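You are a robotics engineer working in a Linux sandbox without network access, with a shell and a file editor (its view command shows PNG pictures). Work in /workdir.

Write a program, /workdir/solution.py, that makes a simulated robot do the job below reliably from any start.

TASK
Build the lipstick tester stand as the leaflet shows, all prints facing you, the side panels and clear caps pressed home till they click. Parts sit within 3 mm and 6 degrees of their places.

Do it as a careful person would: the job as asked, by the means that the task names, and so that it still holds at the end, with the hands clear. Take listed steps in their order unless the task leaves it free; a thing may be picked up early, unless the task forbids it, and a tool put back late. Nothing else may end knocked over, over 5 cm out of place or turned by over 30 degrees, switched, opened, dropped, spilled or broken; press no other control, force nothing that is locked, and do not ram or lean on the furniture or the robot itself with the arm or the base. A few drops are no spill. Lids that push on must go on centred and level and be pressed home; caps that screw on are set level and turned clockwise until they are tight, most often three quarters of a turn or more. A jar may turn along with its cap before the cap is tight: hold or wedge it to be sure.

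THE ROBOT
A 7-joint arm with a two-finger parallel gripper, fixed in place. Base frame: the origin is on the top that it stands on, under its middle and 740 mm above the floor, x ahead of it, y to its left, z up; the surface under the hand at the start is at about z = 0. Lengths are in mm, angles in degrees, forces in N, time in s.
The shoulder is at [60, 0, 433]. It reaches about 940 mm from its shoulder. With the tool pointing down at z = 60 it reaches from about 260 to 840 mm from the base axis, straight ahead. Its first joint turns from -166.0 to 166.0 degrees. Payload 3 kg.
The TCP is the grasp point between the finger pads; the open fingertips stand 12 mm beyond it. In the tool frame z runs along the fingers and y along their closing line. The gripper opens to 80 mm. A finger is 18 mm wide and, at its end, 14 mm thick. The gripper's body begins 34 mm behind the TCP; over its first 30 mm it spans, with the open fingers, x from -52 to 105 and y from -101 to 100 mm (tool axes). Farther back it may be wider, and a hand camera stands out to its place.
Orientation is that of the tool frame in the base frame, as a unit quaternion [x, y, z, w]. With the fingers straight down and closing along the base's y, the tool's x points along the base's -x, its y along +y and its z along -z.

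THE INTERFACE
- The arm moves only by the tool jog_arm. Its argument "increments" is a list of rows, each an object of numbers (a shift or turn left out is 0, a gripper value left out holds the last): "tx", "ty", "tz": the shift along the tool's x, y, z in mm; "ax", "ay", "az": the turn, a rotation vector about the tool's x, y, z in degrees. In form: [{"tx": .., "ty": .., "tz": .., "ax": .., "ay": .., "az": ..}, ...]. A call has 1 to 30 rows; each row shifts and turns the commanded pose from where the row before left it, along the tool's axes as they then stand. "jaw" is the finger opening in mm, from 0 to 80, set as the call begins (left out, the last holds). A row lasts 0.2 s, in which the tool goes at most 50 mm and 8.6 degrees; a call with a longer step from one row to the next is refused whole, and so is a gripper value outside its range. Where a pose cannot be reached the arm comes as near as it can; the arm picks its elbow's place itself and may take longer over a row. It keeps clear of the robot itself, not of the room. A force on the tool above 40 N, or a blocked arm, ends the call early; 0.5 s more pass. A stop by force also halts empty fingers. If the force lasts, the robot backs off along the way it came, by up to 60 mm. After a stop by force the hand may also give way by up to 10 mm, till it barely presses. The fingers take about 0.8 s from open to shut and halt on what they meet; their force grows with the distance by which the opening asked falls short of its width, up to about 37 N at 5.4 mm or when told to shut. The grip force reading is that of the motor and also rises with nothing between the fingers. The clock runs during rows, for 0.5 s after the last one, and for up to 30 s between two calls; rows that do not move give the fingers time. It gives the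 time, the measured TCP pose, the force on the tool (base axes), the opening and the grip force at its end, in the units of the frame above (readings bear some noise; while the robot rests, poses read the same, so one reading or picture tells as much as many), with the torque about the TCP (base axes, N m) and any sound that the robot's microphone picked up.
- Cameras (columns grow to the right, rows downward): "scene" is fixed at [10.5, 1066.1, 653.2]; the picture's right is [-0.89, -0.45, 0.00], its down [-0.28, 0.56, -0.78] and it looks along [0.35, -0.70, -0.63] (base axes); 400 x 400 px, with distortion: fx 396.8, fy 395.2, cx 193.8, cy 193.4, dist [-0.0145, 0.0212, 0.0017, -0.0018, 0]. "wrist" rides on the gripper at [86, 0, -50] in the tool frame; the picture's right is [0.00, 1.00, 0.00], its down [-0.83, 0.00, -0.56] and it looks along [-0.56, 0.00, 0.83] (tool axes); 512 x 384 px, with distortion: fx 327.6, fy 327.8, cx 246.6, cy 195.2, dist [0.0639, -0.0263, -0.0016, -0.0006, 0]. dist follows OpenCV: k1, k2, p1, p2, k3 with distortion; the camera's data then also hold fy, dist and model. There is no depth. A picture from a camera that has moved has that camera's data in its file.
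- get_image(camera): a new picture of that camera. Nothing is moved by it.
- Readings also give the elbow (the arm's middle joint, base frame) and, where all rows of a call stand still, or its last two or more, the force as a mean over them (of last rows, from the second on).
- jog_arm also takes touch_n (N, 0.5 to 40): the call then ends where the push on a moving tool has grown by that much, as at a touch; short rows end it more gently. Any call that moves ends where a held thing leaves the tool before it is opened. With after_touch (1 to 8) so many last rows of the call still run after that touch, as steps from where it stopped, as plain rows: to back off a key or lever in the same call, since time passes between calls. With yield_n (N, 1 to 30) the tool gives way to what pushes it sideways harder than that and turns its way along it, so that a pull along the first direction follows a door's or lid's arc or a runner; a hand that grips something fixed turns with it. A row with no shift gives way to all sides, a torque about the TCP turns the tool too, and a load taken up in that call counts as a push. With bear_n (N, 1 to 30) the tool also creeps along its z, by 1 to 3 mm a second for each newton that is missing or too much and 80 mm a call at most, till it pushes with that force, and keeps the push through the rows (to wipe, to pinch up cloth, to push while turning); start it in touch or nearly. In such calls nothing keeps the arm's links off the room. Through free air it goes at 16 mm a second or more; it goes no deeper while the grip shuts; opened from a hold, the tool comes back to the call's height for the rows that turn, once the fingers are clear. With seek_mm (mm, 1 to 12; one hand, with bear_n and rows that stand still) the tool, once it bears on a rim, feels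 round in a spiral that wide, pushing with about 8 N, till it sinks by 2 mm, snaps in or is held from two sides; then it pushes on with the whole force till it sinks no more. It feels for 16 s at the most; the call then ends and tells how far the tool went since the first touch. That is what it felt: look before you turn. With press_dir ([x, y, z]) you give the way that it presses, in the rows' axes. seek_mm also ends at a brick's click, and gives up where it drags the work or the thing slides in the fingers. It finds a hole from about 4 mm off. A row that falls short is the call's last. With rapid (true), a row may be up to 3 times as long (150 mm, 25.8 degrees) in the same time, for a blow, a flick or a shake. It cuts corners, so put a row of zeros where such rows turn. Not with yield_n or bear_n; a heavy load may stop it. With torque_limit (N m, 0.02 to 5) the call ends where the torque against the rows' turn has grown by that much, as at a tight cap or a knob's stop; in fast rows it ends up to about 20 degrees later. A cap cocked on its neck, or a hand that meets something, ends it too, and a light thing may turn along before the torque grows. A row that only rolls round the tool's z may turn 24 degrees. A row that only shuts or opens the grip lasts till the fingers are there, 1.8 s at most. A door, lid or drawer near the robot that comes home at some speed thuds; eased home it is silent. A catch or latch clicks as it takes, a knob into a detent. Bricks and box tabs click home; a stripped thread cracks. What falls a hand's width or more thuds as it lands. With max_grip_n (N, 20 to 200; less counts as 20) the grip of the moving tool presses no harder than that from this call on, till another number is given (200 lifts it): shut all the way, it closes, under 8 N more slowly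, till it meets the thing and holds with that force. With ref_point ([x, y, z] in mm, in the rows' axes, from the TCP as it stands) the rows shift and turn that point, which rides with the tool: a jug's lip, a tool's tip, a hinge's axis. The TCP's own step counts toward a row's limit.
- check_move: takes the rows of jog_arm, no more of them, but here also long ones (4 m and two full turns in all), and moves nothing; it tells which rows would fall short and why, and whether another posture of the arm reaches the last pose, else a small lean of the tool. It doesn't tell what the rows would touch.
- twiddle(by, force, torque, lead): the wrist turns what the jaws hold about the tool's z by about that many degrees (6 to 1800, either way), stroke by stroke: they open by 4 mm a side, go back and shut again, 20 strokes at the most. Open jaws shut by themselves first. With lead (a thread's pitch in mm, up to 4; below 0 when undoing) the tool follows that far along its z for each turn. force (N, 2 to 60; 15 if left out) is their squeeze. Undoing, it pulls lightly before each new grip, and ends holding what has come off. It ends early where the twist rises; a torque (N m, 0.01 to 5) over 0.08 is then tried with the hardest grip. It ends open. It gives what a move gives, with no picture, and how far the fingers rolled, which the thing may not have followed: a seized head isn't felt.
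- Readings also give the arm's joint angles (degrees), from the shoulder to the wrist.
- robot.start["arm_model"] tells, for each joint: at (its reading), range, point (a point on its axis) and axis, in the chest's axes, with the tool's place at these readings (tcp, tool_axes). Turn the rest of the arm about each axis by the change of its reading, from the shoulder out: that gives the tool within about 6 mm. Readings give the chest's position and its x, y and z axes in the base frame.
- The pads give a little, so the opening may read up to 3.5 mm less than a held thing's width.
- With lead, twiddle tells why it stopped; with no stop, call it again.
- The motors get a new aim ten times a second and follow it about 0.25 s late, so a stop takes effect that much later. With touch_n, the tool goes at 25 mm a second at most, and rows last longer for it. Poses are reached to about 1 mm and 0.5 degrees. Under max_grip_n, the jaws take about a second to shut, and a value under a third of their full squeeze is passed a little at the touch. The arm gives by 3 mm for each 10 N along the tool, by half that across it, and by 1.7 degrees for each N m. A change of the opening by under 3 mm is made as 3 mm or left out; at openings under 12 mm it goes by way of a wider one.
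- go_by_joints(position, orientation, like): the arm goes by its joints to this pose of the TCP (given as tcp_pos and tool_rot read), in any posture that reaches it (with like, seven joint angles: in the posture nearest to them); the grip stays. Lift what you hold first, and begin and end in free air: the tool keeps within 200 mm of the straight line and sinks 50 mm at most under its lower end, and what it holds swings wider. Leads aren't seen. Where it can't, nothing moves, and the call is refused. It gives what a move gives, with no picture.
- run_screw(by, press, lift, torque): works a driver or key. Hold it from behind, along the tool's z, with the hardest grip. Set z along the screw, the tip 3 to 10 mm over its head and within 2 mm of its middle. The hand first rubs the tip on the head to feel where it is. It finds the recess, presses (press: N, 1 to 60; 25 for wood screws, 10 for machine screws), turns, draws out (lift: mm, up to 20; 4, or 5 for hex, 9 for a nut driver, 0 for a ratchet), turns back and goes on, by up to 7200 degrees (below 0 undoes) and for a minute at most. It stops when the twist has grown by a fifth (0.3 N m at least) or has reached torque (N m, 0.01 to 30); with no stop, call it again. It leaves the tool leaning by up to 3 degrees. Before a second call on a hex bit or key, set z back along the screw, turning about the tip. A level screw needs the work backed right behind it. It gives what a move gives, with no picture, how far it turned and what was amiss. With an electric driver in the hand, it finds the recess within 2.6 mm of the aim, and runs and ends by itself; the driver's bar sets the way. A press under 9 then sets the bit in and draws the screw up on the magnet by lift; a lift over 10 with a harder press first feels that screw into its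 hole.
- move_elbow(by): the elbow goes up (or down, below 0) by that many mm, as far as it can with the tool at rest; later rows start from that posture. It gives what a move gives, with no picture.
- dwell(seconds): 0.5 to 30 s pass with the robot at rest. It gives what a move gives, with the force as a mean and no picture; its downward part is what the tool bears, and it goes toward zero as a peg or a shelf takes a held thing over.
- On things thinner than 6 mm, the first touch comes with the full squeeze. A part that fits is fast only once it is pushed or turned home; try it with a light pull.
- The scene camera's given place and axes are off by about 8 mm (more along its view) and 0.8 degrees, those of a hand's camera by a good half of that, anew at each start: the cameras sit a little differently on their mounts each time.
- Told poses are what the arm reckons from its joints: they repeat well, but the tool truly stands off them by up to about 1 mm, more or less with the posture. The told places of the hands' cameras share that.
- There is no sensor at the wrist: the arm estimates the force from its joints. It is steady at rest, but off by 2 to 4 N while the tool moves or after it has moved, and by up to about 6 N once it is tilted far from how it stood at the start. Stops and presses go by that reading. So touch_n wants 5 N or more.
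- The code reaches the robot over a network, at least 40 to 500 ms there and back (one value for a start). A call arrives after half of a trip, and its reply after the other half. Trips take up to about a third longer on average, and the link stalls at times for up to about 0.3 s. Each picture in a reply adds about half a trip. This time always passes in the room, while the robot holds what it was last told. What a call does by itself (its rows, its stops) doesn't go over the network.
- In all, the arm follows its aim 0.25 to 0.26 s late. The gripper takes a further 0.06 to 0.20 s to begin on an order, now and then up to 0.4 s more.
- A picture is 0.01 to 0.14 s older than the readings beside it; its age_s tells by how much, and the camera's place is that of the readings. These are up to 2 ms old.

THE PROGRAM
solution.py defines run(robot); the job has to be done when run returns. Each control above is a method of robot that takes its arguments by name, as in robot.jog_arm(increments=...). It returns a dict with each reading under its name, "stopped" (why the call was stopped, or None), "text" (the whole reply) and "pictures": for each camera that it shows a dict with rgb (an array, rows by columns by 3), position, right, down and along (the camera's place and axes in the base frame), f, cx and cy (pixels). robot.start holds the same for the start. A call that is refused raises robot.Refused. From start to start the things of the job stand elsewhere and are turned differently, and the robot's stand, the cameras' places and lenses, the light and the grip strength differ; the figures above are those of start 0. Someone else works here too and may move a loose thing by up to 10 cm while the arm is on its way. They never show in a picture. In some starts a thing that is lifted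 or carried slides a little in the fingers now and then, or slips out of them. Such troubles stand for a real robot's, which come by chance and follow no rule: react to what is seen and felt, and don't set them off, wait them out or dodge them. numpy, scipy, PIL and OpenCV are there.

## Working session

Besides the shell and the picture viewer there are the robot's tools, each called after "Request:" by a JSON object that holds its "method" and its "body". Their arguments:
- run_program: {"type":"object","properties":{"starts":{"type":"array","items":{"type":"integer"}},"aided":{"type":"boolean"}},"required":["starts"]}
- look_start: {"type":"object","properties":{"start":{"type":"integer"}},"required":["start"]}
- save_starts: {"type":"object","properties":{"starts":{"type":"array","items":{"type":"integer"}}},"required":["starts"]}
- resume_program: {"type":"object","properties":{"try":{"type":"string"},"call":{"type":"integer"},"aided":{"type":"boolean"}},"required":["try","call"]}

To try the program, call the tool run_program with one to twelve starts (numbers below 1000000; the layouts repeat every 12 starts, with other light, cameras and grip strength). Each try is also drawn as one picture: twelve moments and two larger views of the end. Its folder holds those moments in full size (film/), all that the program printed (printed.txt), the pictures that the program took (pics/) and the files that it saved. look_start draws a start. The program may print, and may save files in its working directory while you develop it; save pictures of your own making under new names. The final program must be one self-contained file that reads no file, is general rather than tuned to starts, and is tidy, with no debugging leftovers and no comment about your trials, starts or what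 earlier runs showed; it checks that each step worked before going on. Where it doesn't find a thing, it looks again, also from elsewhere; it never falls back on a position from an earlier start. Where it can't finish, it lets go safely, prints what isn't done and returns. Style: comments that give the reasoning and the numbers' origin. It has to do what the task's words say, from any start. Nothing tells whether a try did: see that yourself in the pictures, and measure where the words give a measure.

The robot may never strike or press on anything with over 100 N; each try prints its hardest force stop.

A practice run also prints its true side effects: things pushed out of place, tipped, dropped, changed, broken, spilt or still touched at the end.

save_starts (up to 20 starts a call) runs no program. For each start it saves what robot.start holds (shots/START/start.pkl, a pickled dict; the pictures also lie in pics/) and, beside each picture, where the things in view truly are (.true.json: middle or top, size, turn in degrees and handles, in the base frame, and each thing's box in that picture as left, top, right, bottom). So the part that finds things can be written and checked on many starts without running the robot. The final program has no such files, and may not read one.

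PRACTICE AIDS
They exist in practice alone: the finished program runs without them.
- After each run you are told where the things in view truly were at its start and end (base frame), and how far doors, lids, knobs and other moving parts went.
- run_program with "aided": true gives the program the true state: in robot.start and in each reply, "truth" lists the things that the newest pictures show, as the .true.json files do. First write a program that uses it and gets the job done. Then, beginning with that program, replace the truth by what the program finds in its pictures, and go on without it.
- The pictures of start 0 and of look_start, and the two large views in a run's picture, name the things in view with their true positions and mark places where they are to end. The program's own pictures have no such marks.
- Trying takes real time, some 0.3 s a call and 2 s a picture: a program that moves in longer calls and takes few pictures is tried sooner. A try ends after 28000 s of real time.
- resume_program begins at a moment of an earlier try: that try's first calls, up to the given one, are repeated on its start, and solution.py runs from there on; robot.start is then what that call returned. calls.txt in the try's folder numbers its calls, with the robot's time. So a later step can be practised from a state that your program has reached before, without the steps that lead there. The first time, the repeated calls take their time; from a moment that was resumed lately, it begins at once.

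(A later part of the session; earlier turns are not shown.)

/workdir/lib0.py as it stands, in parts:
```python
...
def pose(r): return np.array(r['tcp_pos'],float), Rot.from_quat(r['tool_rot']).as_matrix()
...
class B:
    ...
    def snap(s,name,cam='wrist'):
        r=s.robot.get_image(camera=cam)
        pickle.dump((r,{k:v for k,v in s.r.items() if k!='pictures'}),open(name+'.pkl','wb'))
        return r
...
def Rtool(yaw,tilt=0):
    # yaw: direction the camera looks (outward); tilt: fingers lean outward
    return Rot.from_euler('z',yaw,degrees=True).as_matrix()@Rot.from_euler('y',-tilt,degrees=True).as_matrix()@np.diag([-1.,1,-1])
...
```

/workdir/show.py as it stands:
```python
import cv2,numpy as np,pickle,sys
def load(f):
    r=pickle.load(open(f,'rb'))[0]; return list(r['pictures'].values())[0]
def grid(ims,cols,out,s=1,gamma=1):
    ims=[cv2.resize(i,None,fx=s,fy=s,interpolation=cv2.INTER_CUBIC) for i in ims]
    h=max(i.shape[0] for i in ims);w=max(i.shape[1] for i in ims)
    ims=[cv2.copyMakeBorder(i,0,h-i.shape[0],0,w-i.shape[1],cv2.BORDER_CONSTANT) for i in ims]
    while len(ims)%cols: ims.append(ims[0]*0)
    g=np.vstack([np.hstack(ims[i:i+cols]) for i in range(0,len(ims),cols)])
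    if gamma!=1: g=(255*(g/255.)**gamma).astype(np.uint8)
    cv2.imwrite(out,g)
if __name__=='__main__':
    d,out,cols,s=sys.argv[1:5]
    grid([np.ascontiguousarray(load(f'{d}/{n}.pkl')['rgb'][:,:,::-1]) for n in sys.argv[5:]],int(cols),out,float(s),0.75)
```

View /workdir/v/a.png

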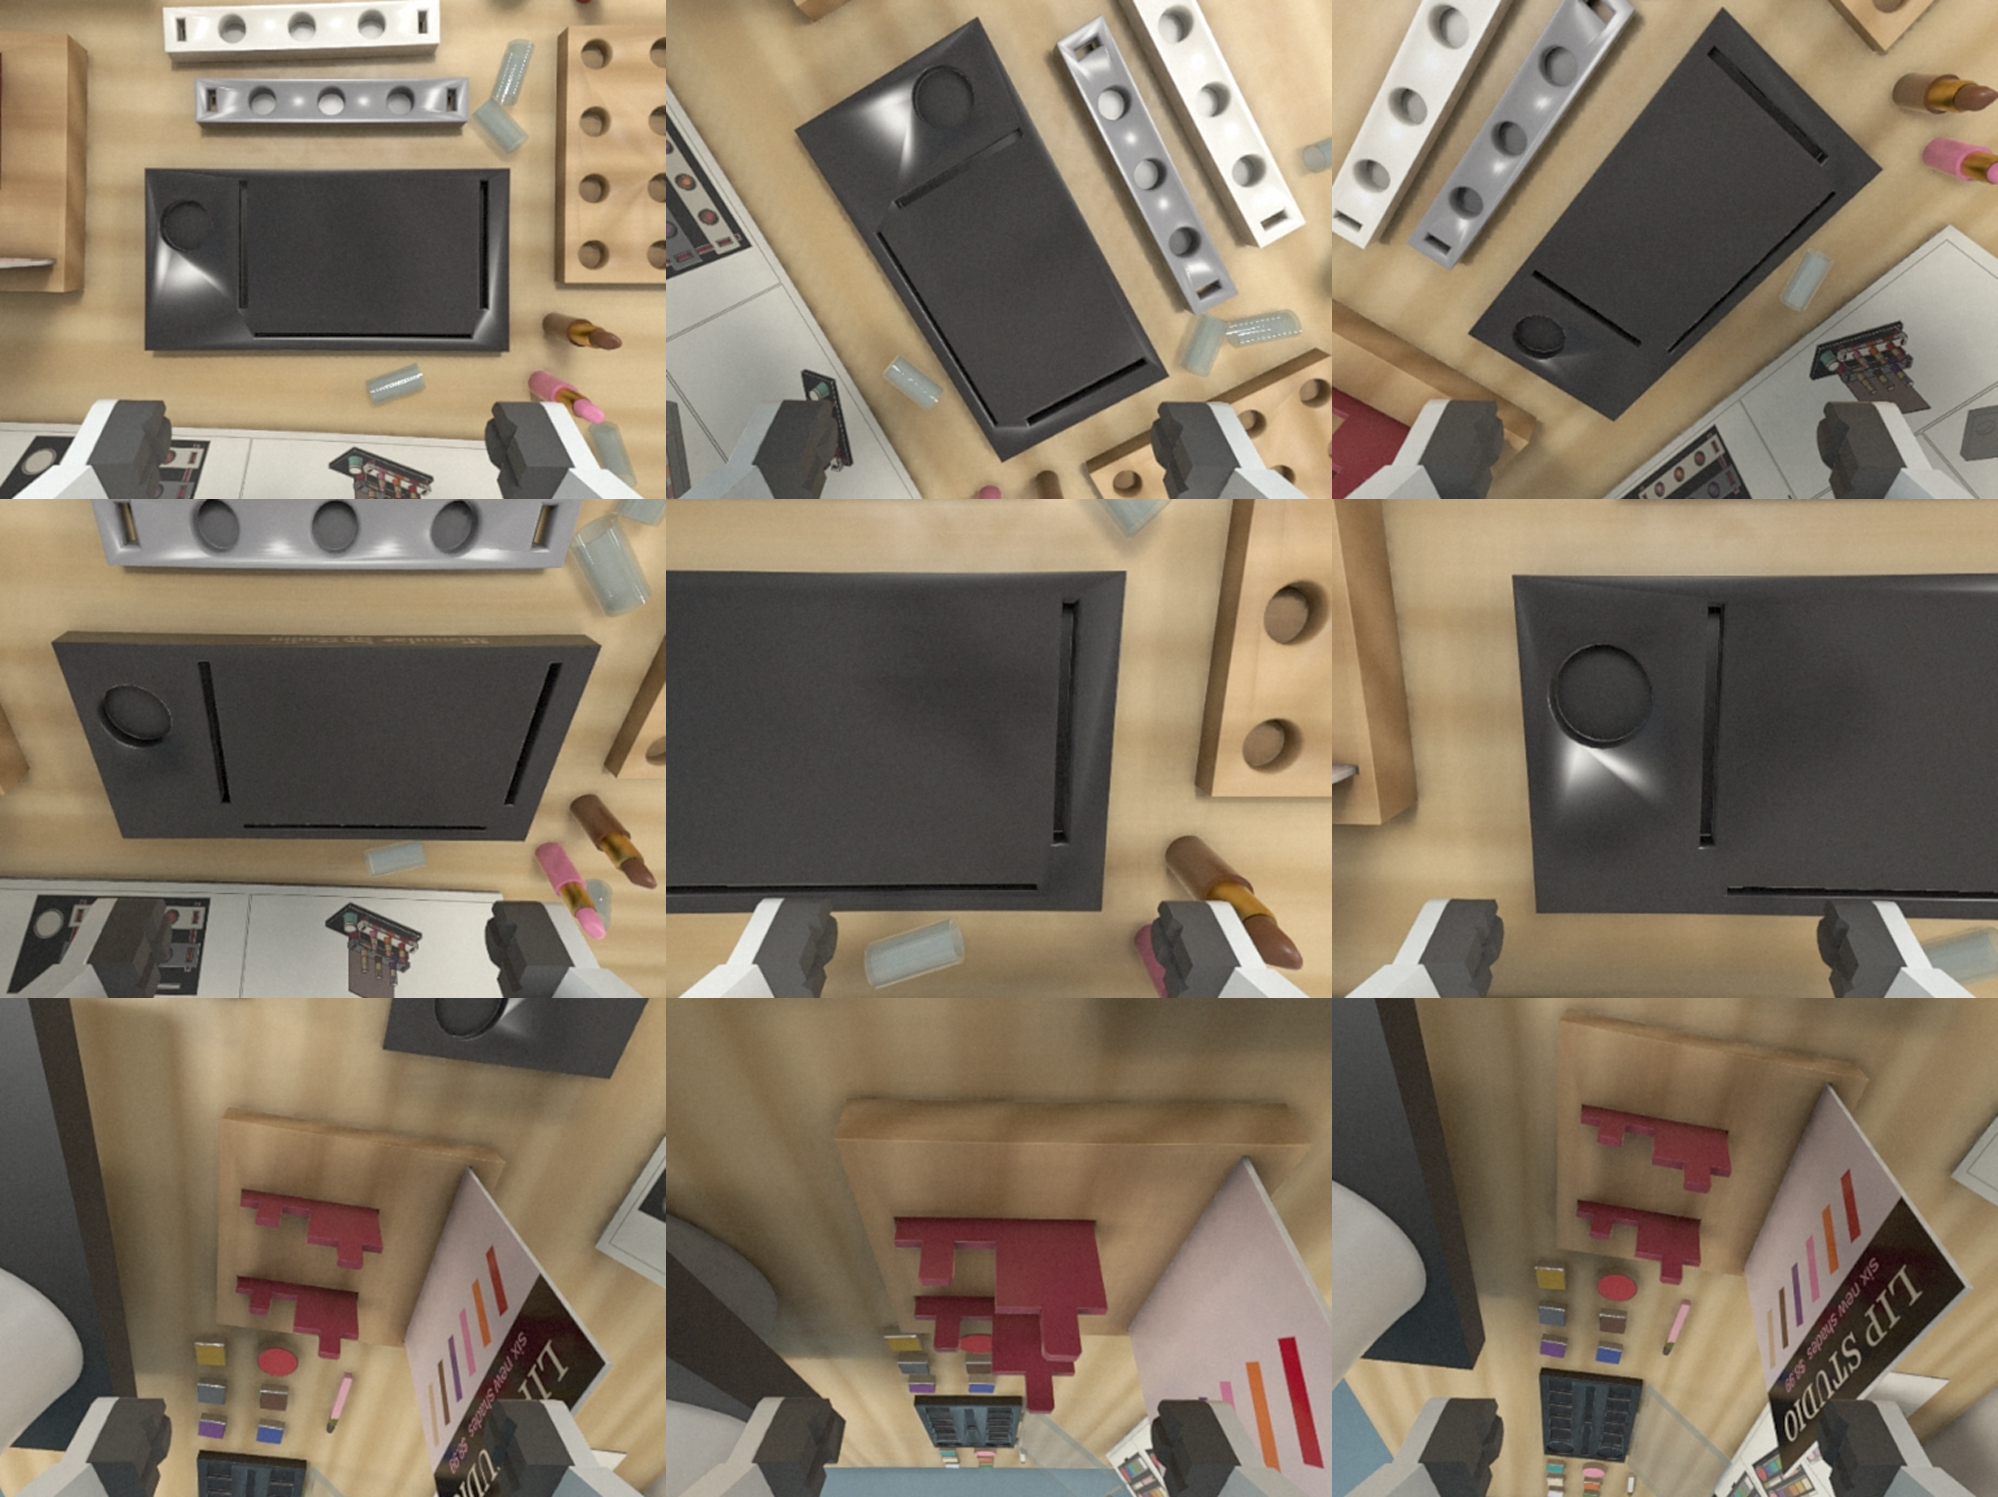

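View /workdir/v/b.png

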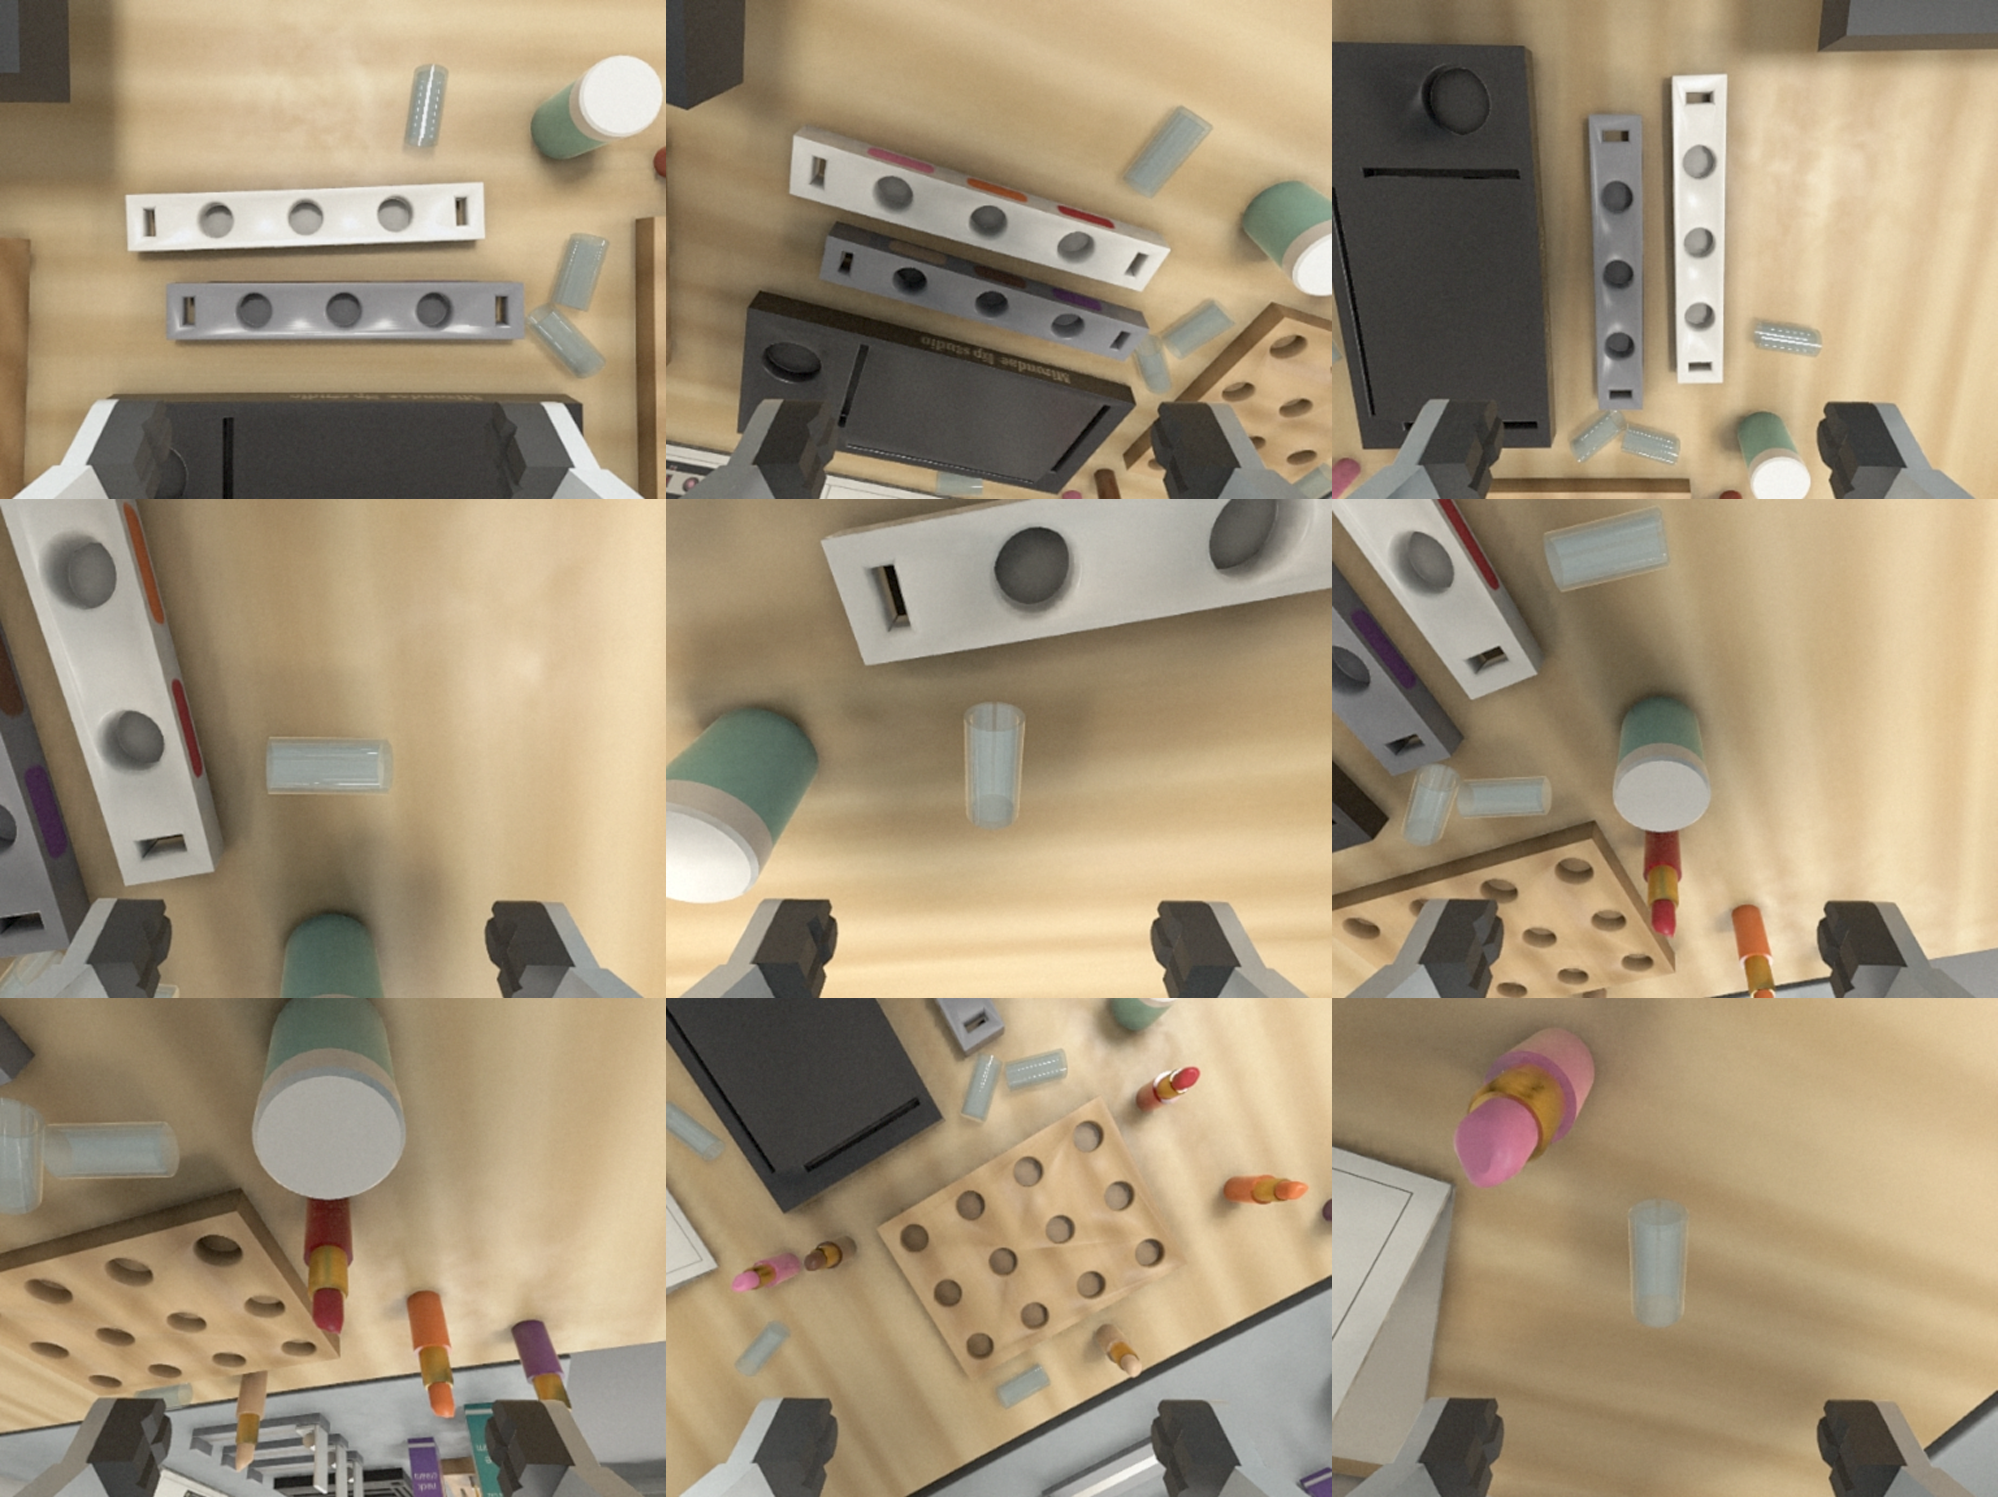

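```bash
cd /workdir; python3 -c "
from show import *
L=lambda n:np.ascontiguousarray(load(f'runs/004_start0/{n}.pkl')['rgb'][:,:,::-1])
c=lambda n,x,y,r=60:L(n)[max(0,y-r):y+r,max(0,x-r):x+r]
ims=[c('a12',252,204),c('a13',252,204),c('a17',252,204),c('a15',85,118),c('a18',252,204),c('a4',190,330),c('a14',210,60),c('a9',328,82)]
grid(ims,4,'v/c.png',4)
"
```

```text
(no output)
```

View /workdir/v/c.png

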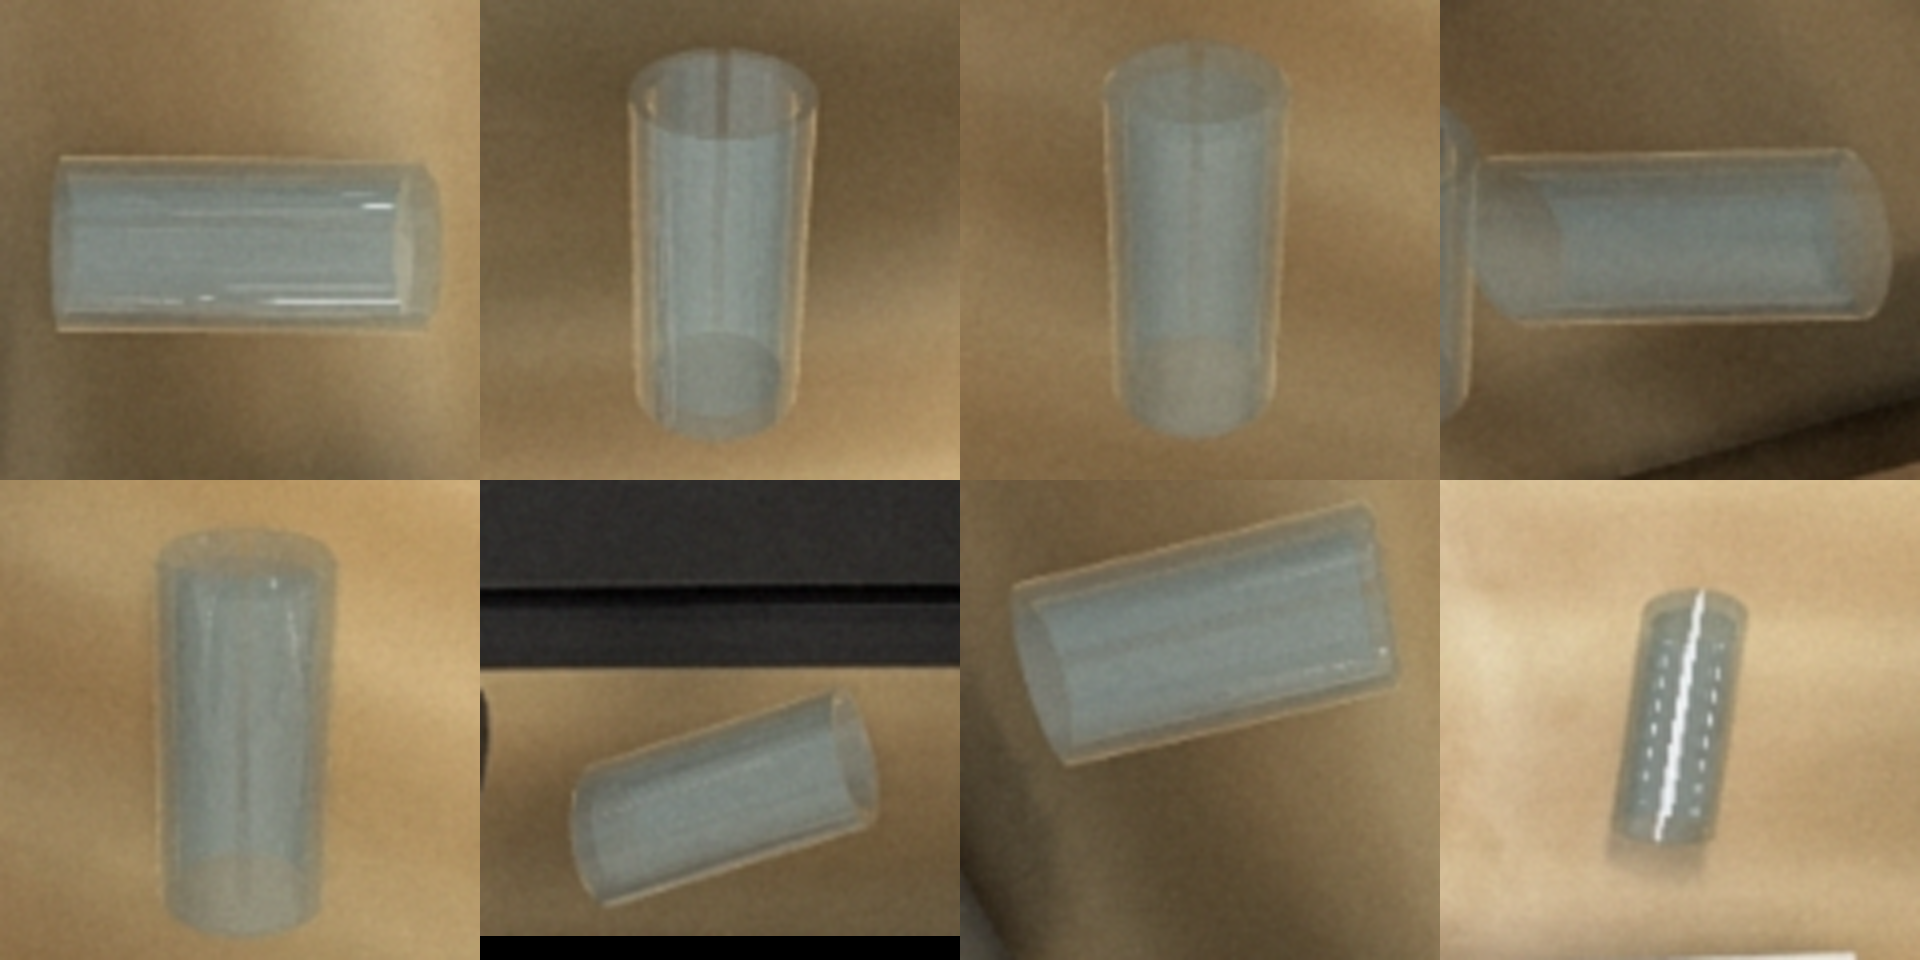

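```bash
cd /workdir; cat > kin.py <<'E'
import numpy as np
from scipy.spatial.transform import Rotation as Rot
def skew(a): return np.array([[0,-a[2],a[1]],[a[2],0,-a[0]],[-a[1],a[0],0]])
class Kin:
    def __init__(s,start):
        m=start['arm_model']; C=np.array(start['chest axes']).T; c=np.array(start['chest position'])
        s.q0=np.radians(m['at']); s.lo,s.hi=np.radians(m['range']).T
        s.pt=np.array(m['point'])@C.T+c; s.ax=np.array(m['axis'])@C.T; s.ax/=np.linalg.norm(s.ax,axis=1)[:,None]
        s.p=C@np.array(m['tcp'])+c; s.R=Rot.from_matrix(C@np.array(m['tool_axes']).T).as_matrix()
        s.K=[skew(a) for a in s.ax]
    def fk(s,q):
        n=len(q); R=np.tile(np.eye(3),(n,1,1)); t=np.zeros((n,3)); P=[];A=[]
        for j in range(7):
            P.append(R@s.pt[j]+t); A.append(R@s.ax[j]); d=(q[:,j]-s.q0[j])[:,None,None]
            R=R@(np.eye(3)+np.sin(d)*s.K[j]+(1-np.cos(d))*(s.K[j]@s.K[j])); t=P[-1]-R@s.pt[j]
        return R@s.p+t,R@s.R,np.stack(P,1),np.stack(A,1)
    def ik(s,p,R,it=40):
        p=np.atleast_2d(p); R=R.reshape(-1,3,3); n=len(p)
        az=np.arctan2(p[:,1],p[:,0]-60); q=np.tile(np.radians([0,20,0,120,0,40,0.]),(n,1)); q[:,0]=az
        yaw=np.arctan2(R[:,1,1],R[:,0,1])-np.pi/2
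        q[:,6]=(az-yaw+np.radians(225))%(2*np.pi)-np.radians(225)
        for k in range(it):
            tp,tR,P,A=s.fk(q)
            e=np.hstack([(p-tp)/300,Rot.from_matrix(R@tR.transpose(0,2,1)).as_rotvec()])
            J=np.concatenate([np.cross(A,tp[:,None]-P)/300,A],2).transpose(0,2,1)
            Jp=J.transpose(0,2,1)@np.linalg.inv(J@J.transpose(0,2,1)+1e-3*np.eye(6))
            g=np.zeros_like(q); g[:,2]=-q[:,2]*.5
            g+=np.maximum(s.lo+.35-q,0)-np.maximum(q-s.hi+.35,0)
            if k>it-8: g*=0
            dq=(Jp@(e-(J@g[...,None])[...,0])[...,None])[...,0]+g
            dq*=np.minimum(1,.4/np.abs(dq).max(1))[:,None]
            q=np.clip(q+dq,s.lo+.03,s.hi-.03)
        return q,np.linalg.norm(e,axis=1)*300
E
python3 - <<'E'
import pickle,numpy as np,sys
sys.path.insert(0,'/workdir')
from kin import *; from lib0 import *
st=pickle.load(open('/workdir/shots/0/start.pkl','rb')); K=Kin(st)
for i in range(0,20,3):
    r,s=pickle.load(open(f'/workdir/runs/004_start0/a{i}.pkl','rb'))
    p,R,_,_=K.fk(np.radians([s['joint angles']])); p0,R0=pose(s); pic=r['pictures']['wrist']
    C=np.array([pic['right'],pic['down'],pic['along']]).T
    print((p[0]-p0).round(1),Rot.from_matrix(R[0]@R0.T).as_rotvec(degrees=True).round(2),(R0.T@(pic['position']-p0)).round(2),(R0.T@C).round(4)[:,2],sorted(set(t['name'][:5]+str(t['centre'][:2]) for t in r['truth'] if 'cap' in t['name'])))
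np.set_printoptions(suppress=True,linewidth=200)
for r_ in (450,500,550,600,650,700):
  for yaw in (0,45,90):
    q,e=K.ik(np.array([r_,0,110.]),Rtool(yaw,45)); print(r_,yaw,np.degrees(q).round(),e.round(1))
for r_ in (820,850,880,920,950):
  for tilt in (0,15,30,45):
    q,e=K.ik(np.array([r_,0,35.]),Rtool(0,tilt)); print(r_,tilt,np.degrees(q).round(),e.round(1))
for r_ in (180,200,230,260):
  for tilt in (0,-15,-30):
    q,e=K.ik(np.array([r_,0,45.]),Rtool(0,tilt)); print(r_,tilt,np.degrees(q).round(),e.round(1))
E
cat > solution.py <<'E'
import sys,time
sys.path.insert(0,'/workdir')
from lib0 import *
from kin import *
def run(robot):
    b=B(robot); K=Kin(robot.start); t0=time.time()
    def gj(p,R):
        q,e=K.ik(np.array(p,float),R)
        try: b.r=robot.go_by_joints(position=list(map(float,p)),orientation=Rot.from_matrix(R).as_quat().tolist(),like=np.degrees(q[0]).tolist())
        except robot.Refused as x: print('refused',x); return
        p1,R1=pose(b.r); print('gj',(p1-p).round(1),Rot.from_matrix(R1@R.T).as_rotvec(degrees=True).round(2),(b.r['joint angles']-np.degrees(q[0])).round(),e.round(1),b.r['time'],round(time.time()-t0,1))
    gj([400,200,250],Rtool(20)); print(b.r['text'])
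    def j(**k):
        p0,R0=pose(b.r); kw=k.pop('kw',{}); b.r=robot.jog_arm(increments=[k],**kw); p1,R1=pose(b.r); print(k,kw,(R0.T@(p1-p0)).round(2),Rot.from_matrix(R0.T@R1).as_rotvec(degrees=True).round(2),b.r['ft_force'],b.r['width'],b.r['time'])
    j(tx=0);j(tx=.3);j(tx=.3);j(tx=.3);j(tx=-.5);j(ty=1);j(ty=1);j(ty=-1);j(tz=5);j(tz=5);j(tz=-10);j(tx=30);j(tx=0);j(tx=-30);j(az=.3);j(az=.3);j(ax=.3)
    c=robot.start['pictures']['scene']['position']; print(c)
    az=np.degrees(np.arctan2(c[1],c[0]-60)); k=0
    P=np.array([60+740*np.cos(np.radians(az)),740*np.sin(np.radians(az)),235])
    for yaw in (az+90,az+45,az,az-90):
        gj(P,Rtool(yaw)); b.snap(f's{k}','scene'); k+=1
    gj(P,Rtool(az,60)); b.snap(f's{k}','scene'); k+=1
    gj(P,Rtool(az));j(kw=dict(jaw=21)); b.snap(f's{k}','scene'); b.snap('w21'); j(kw=dict(jaw=0));b.snap('w0')
    print(time.time()-t0)
E
```

```text
[-0.1 -0.   0.5] [ 0.03  0.02 -0.01] [ 86.23   0.   -50.95] [-0.5608 -0.0028  0.828 ] ['clear[130.0, 401.0]', 'clear[482.0, 402.0]', 'clear[534.0, 572.0]']
[-0.1  0.   0.3] [-0.02 -0.02 -0.06] [ 86.4    0.79 -51.03] [-0.5631 -0.0023  0.8264] ['clear[130.0, 401.0]', 'clear[482.0, 402.0]', 'clear[534.0, 572.0]']
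[ 0.2 -0.4  0.2] [-0.06 -0.04  0.06] [ 86.22   0.17 -50.89] [-5.640e-01  8.000e-04  8.259e-01] ['clear[130.0, 401.0]', 'clear[482.0, 402.0]', 'clear[534.0, 572.0]']
[0.2 0.3 0.3] [ 0.04 -0.08 -0.01] [ 8.696e+01 -6.000e-02 -5.059e+01] [-0.5645 -0.0013  0.8254] ['clear[130.0, 401.0]', 'clear[482.0, 402.0]', 'clear[534.0, 572.0]']
[-0.8  0.6  0.1] [ 0.09 -0.04  0.11] [ 8.656e+01  1.000e-02 -5.087e+01] [-0.5634 -0.0012  0.8262] ['clear[130.0, 401.0]', 'clear[482.0, 402.0]', 'clear[534.0, 572.0]']
[ 0.1 -0.1 -0. ] [-0.07  0.    0.06] [ 86.03  -0.28 -51.04] [-5.615e-01 -7.000e-04  8.274e-01] ['clear[130.0, 401.0]', 'clear[482.0, 402.0]', 'clear[534.0, 572.0]']
[-0.3 -0.1 -0.4] [-0.04 -0.    0.05] [ 86.19  -0.1  -50.6 ] [-0.5632 -0.001   0.8263] ['clear[130.0, 401.0]', 'clear[482.0, 402.0]', 'clear[534.0, 572.0]']
450 0 [[  0.  41.  -0. 171.   0. -31.   0.]] [293.7]
450 45 [[-63.  52.  28. 156. -46. -31. -49.]] [10.7]
450 90 [[ -13.   27.    0.  141.   66.   49. -165.]] [0.]
500 0 [[  0.  42.  -0. 161.   0. -31.   0.]] [238.]
500 45 [[-57.  52.  28. 147. -52. -30. -36.]] [0.]
500 90 [[ -12.   31.    0.  133.   64.   50. -160.]] [0.]
550 0 [[  0.  44.  -0. 151.   0. -31.   0.]] [185.3]
550 45 [[-56.  54.  30. 138. -57. -25. -28.]] [0.]
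550 90 [[ -11.   35.    0.  124.   62.   52. -154.]] [0.]
600 0 [[  0.  46.  -0. 141.   0. -31.   0.]] [135.2]
600 45 [[-60.  60.  39. 132. -51. -16. -35.]] [0.]
600 90 [[ -11.   40.    0.  115.   59.   54. -149.]] [0.]
650 0 [[  0.  48.  -0. 131.   0. -31.   0.]] [87.4]
650 45 [[-60.  65.  46. 126. -27.  -9. -56.]] [0.]
650 90 [[ -10.   45.    0.  105.   56.   57. -144.]] [0.]
700 0 [[  0.  52.  -0. 121.   0. -31.  -0.]] [41.3]
700 45 [[  -8.   44.    6.  108.   97.   29. -140.]] [0.]
700 90 [[ -10.   51.    0.   93.   54.   60. -138.]] [0.]
820 0 [[-0. 76. -0. 55. -0. 49.  0.]] [0.]
820 15 [[-0. 69. -0. 74. -0. 22.  0.]] [0.]
820 30 [[ 0. 69. -0. 82. -0. -2.  0.]] [0.]
820 45 [[  0.  74.  -0.  83.   0. -22.  -0.]] [0.]
850 0 [[ 0. 92. -0. 24.  0. 64. -0.]] [11.2]
850 15 [[-0. 75. -0. 61. -0. 29.  0.]] [0.]
850 30 [[ 0. 74. -0. 72. -0.  4.  0.]] [0.]
850 45 [[  0.  78.  -0.  74.   0. -17.  -0.]] [0.]
880 0 [[ 0. 86. -0. 31.  0. 61. -0.]] [61.4]
880 15 [[-0. 87. -0. 38. -0. 40.  0.]] [0.]
880 30 [[-0. 80. -0. 59. -0. 11.  0.]] [0.]
880 45 [[  0.  84.  -0.  61.   0. -10.  -0.]] [0.]
920 0 [[ 0. 86. -0. 31.  0. 61. -0.]] [86.6]
920 15 [[ 0. 87. -0. 33.  0. 43. -0.]] [84.2]
920 30 [[ 0. 88. -0. 43.  0. 19. -0.]] [45.8]
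920 45 [[ 0. 97. -0. 25.  0.  8.  0.]] [50.2]
950 0 [[ 0. 85. -0. 31.  0. 61. -0.]] [109.7]
950 15 [[ 0. 86. -0. 31.  0. 43. -0.]] [101.9]
950 30 [[ 0. 88. -0. 35.  0. 24. -0.]] [123.1]
950 45 [[ 0. 87. -0. 44.  0.  0. -0.]] [108.]
180 0 [[  0.  55.  -0. 172.  -0. -31.   0.]] [95.]
180 -15 [[  0.  40.  -0. 172.  -0. -24.   0.]] [77.1]
180 -30 [[ -0.  34.   0. 172.  -0.   3.   0.]] [3.]
200 0 [[  0.  51.  -0. 172.   0. -31.   0.]] [73.7]
200 -15 [[  0.  38.  -0. 172.  -0. -20.   0.]] [53.2]
200 -30 [[ -0.  33.   0. 170.  -0.   7.   0.]] [0.]
230 0 [[  0.  47.  -0. 172.   0. -31.   0.]] [45.3]
230 -15 [[  0.  35.  -0. 172.  -0. -13.   0.]] [14.]
230 -30 [[  0.  32.   0. 166.   0.  12.   0.]] [0.]
260 0 [[  0.  43.  -0. 172.   0. -31.   0.]] [21.]
260 -15 [[  0.  33.  -0. 170.  -0.  -8.   0.]] [0.]
260 -30 [[  0.  31.   0. 162.   0.  17.   0.]] [0.]
```

Request:
{"method": "run_program", "body": {"starts": [7]}}

```text
start 7: the program ran to its end; ended at 32 s after 34 calls; force stops 0; side effects: none; picture: runs/005_start7/film.png
truly, at the start (base frame, mm): lipstick stand plinth middle [334.0, -370.0, 10.0], turned -180.0 degrees; white tier bar middle [363.0, -180.0, 9.0], turned 177.0 degrees; ruby tester lipstick middle [716.0, -413.0, 38.0], turned 45.0 degrees; coral tester lipstick middle [505.0, -468.0, 38.0], turned 179.0 degrees; peony tester lipstick middle [665.0, -546.0, 38.0], turned 161.0 degrees; grey tier bar middle [338.0, -258.0, 9.0], turned 179.0 degrees; violet tester lipstick middle [706.0, -140.0, 38.0], turned -160.0 degrees; cocoa tester lipstick middle [728.0, -191.0, 38.0], turned 140.0 degrees; sand tester lipstick middle [464.0, -108.0, 38.0], turned -170.0 degrees; header card middle [43.0, -389.0, 104.0], turned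 180.0 degrees; applicator pot middle [181.0, -100.0, 27.0], turned 122.0 degrees; stepped side panel middle [83.0, -282.0, 58.0], turned 180.0 degrees; stepped side panel middle [3.0, -282.0, 58.0], turned 180.0 degrees; clear lipstick cap middle [262.0, -129.0, 11.0], turned -170.0 degrees; clear lipstick cap middle [725.0, -337.0, 11.0], turned 113.0 degrees; clear lipstick cap middle [614.0, -81.0, 11.0], turned 132.0 degrees
truly, at the end (base frame, mm): lipstick stand plinth middle [334.0, -370.0, 10.0], turned -180.0 degrees; white tier bar middle [363.0, -180.0, 9.0], turned 177.0 degrees; ruby tester lipstick middle [716.0, -413.0, 38.0], turned 45.0 degrees; coral tester lipstick middle [505.0, -468.0, 38.0], turned 179.0 degrees; peony tester lipstick middle [665.0, -546.0, 38.0], turned 161.0 degrees; grey tier bar middle [338.0, -258.0, 9.0], turned 179.0 degrees; violet tester lipstick middle [706.0, -140.0, 38.0], turned -160.0 degrees; cocoa tester lipstick middle [728.0, -191.0, 38.0], turned 140.0 degrees; sand tester lipstick middle [464.0, -108.0, 38.0], turned -170.0 degrees; header card middle [43.0, -389.0, 104.0], turned 180.0 degrees; applicator pot middle [181.0, -100.0, 27.0], turned 122.0 degrees; stepped side panel middle [83.0, -282.0, 58.0], turned 180.0 degrees; stepped side panel middle [3.0, -282.0, 58.0], turned 180.0 degrees; clear lipstick cap middle [262.0, -129.0, 11.0], turned -170.0 degrees; clear lipstick cap middle [725.0, -337.0, 11.0], turned 113.0 degrees; clear lipstick cap middle [614.0, -81.0, 11.0], turned 132.0 degrees
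gj [ 0.3  0.3 -0.4] [-0.02  0.11  0.04] [-2.  0.  2. -0.  0.  0. -0.] [0.] 2.4 1.5
time: 2.4
tcp_pos: [400.3, 200.3, 249.6]
tool_rot: [-0.174, 0.985, 0.0, -0.001]
ft_force: [-0.2, -1.3, -0.3]
torque: [0.02, 0.1, 0.05]
width: 80.1
finger_force: 0.0
joint angles: [28.2, -5.5, 2.4, 157.1, 0.5, 28.5, 10.1]
elbow: [104.2, 28.0, 755.0]
chest position: [-0.1, 0.1, 433.0]
chest axes: [[1.0, 0.0001, 0.0], [-0.0001, 1.0, 0.0], [0.0, 0.0, 1.0]]
{'tx': 0} {} [-0.08 -0.35 -0.2 ] [-0.11 -0.02 -0.  ] [-0.2, -1.3, -0.2] 80.1 3.2
{'tx': 0.3} {} [0. 0. 0.] [0. 0. 0.] [-0.2, -1.2, -0.2] 80.1 4.0
{'tx': 0.3} {} [1.04 0.06 0.  ] [0. 0. 0.] [-0.1, -0.7, -0.9] 80.1 4.7
{'tx': 0.3} {} [-0.09 -0.03 -0.  ] [0. 0. 0.] [-0.2, -0.7, -0.9] 80.1 5.5
{'tx': -0.5} {} [0. 0. 0.] [0. 0. 0.] [-0.2, -0.7, -0.9] 80.1 6.3
{'ty': 1} {} [0.22 1.14 0.1 ] [0. 0. 0.] [0.2, -0.6, -0.1] 80.1 7.1
{'ty': 1} {} [0.14 0.79 0.  ] [0. 0. 0.] [-0.3, 0.0, 0.3] 80.1 7.9
{'ty': -1} {} [-0.09 -1.21  0.2 ] [0. 0. 0.] [0.4, -0.5, 0.8] 80.1 8.7
{'tz': 5} {} [0.11 0.25 4.2 ] [0. 0. 0.] [-0.5, -0.1, 1.5] 80.1 9.5
{'tz': 5} {} [-0.14  0.05  5.4 ] [0. 0. 0.] [-0.4, 0.3, 0.9] 80.1 10.3
{'tz': -10} {} [ 0.31 -0.19 -9.7 ] [0. 0. 0.] [-1.5, 0.4, -2.1] 80.1 11.1
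{'tx': 30} {} [29.6   0.26 -0.55] [ 0.02 -0.11 -0.  ] [-0.3, -2.3, -0.2] 80.1 11.9
{'tx': 0} {} [-0.28 -0.1   0.1 ] [-0.02  0.11  0.  ] [-0.5, -2.2, -0.3] 80.1 12.7
{'tx': -30} {} [-30.21  -0.06   0.75] [0.07 0.25 0.  ] [-1.5, -0.5, -1.2] 80.1 13.5
{'az': 0.3} {} [ 0.51  0.08 -1.2 ] [-0.07 -0.25  0.58] [-1.5, 0.0, -1.7] 80.1 14.3
{'az': 0.3} {} [-0.  -0.   0.1] [-0.    0.   -0.13] [-1.4, 0.0, -1.6] 80.1 15.0
{'ax': 0.3} {} [0.03 0.22 0.  ] [0.7 0.  0. ] [-1.2, -0.1, -1.5] 80.1 15.8
[1220.7   41.3  325.8]
gj [ 0.2 -0.1 -0.7] [-0.16 -0.    0.23] [ 0.  0. -0.  0. -0. -0. -0.] [0.] 19.1 12.6
gj [-0.   0.4 -0.6] [-0.2   0.16 -0.26] [ 1.  0. -1. -0.  1.  0. -0.] [0.] 21.1 14.9
gj [-0.4 -0.   0.3] [-0.    0.11  0.02] [ 1. -0. -1. -0.  1.  0. -0.] [0.] 23.1 16.9
gj [ 0.1 -0.1 -0.2] [ 0.08  0.08 -0.09] [ 1.  0. -1. -0.  1.  0. -0.] [0.] 26.1 19.2
refused it found no way there; nothing moved
gj [ 0.1  0.2 -0.3] [ 0.11  0.   -0.09] [-0.  0.  0. -0. -0. -0.  0.] [0.] 29.4 23.5
{} {'jaw': 21} [-0.   0.  -0.1] [0. 0. 0.] [-0.5, -1.4, -0.2] 21.2 30.8
{} {'jaw': 0} [ 0.  -0.   0.1] [0. 0. 0.] [-0.4, -1.4, -0.2] 0.0 32.0
27.192366361618042
```

```bash
cd /workdir; python3 -c "
from show import *
L=lambda n:np.ascontiguousarray(load(f'runs/005_start7/{n}.pkl')['rgb'][:,:,::-1])
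ims=[L(f's{i}')[:200] for i in (0,1,2,3)]
grid(ims,2,'v/c.png',2.4)
grid([L('w21'),L('w0')],2,'v/d.png',1.5,0.7)
"
```

```text
(no output)
```

View /workdir/v/c.png

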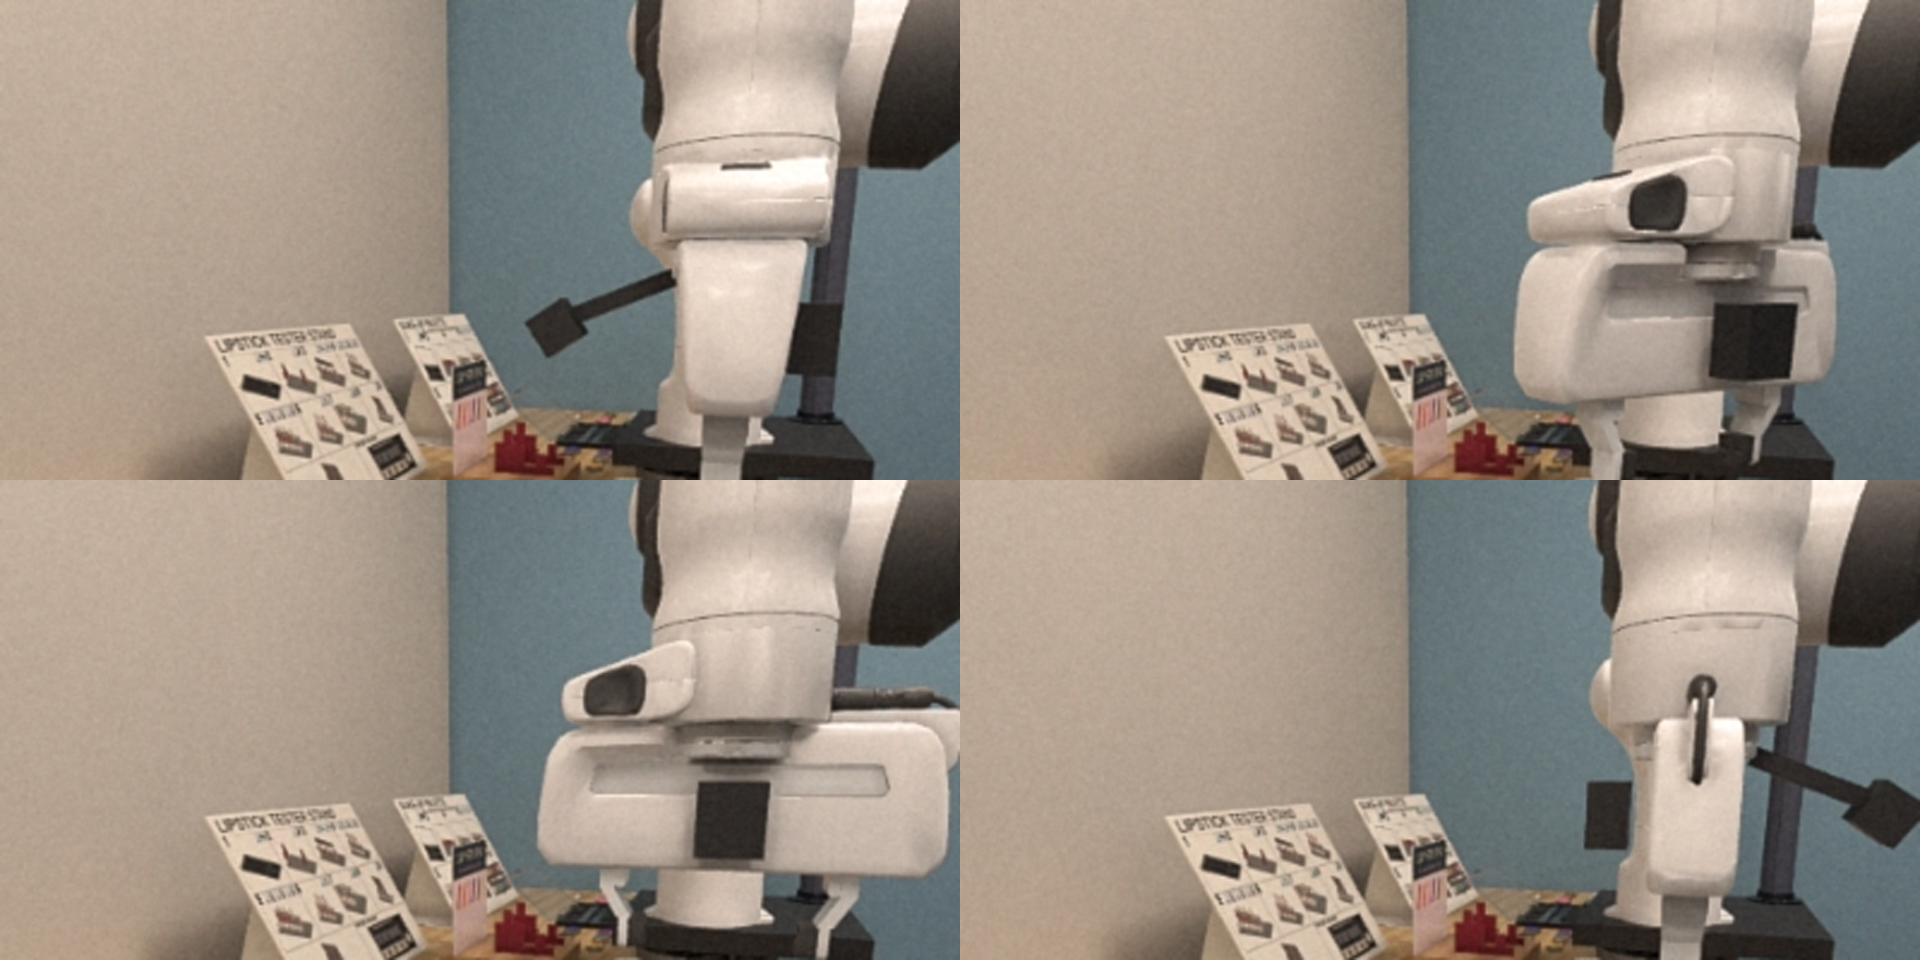

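View /workdir/v/d.png

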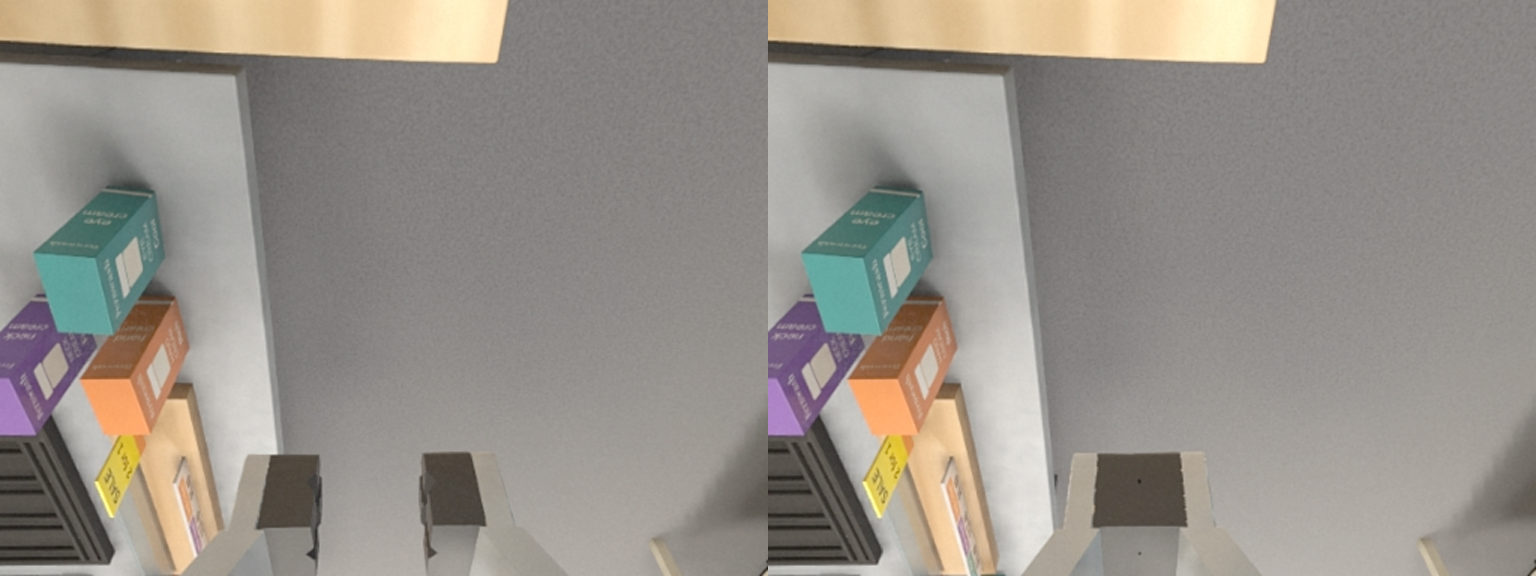

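Request:
{"method": "save_starts", "body": {"starts": [12,13,14,15,16,17,18,19,20,21,22,23]}}

```text
shots/12: start.pkl, pics/000_scene.true.json, pics/000_wrist.true.json
shots/13: start.pkl, pics/000_scene.true.json, pics/000_wrist.true.json
shots/14: start.pkl, pics/000_scene.true.json, pics/000_wrist.true.json
shots/15: start.pkl, pics/000_scene.true.json, pics/000_wrist.true.json
shots/16: start.pkl, pics/000_scene.true.json, pics/000_wrist.true.json
shots/17: start.pkl, pics/000_scene.true.json, pics/000_wrist.true.json
shots/18: start.pkl, pics/000_scene.true.json, pics/000_wrist.true.json
shots/19: start.pkl, pics/000_scene.true.json, pics/000_wrist.true.json
shots/20: start.pkl, pics/000_scene.true.json, pics/000_wrist.true.json
shots/21: start.pkl, pics/000_scene.true.json, pics/000_wrist.true.json
shots/22: start.pkl, pics/000_scene.true.json, pics/000_wrist.true.json
shots/23: start.pkl, pics/000_scene.true.json, pics/000_wrist.true.json
```

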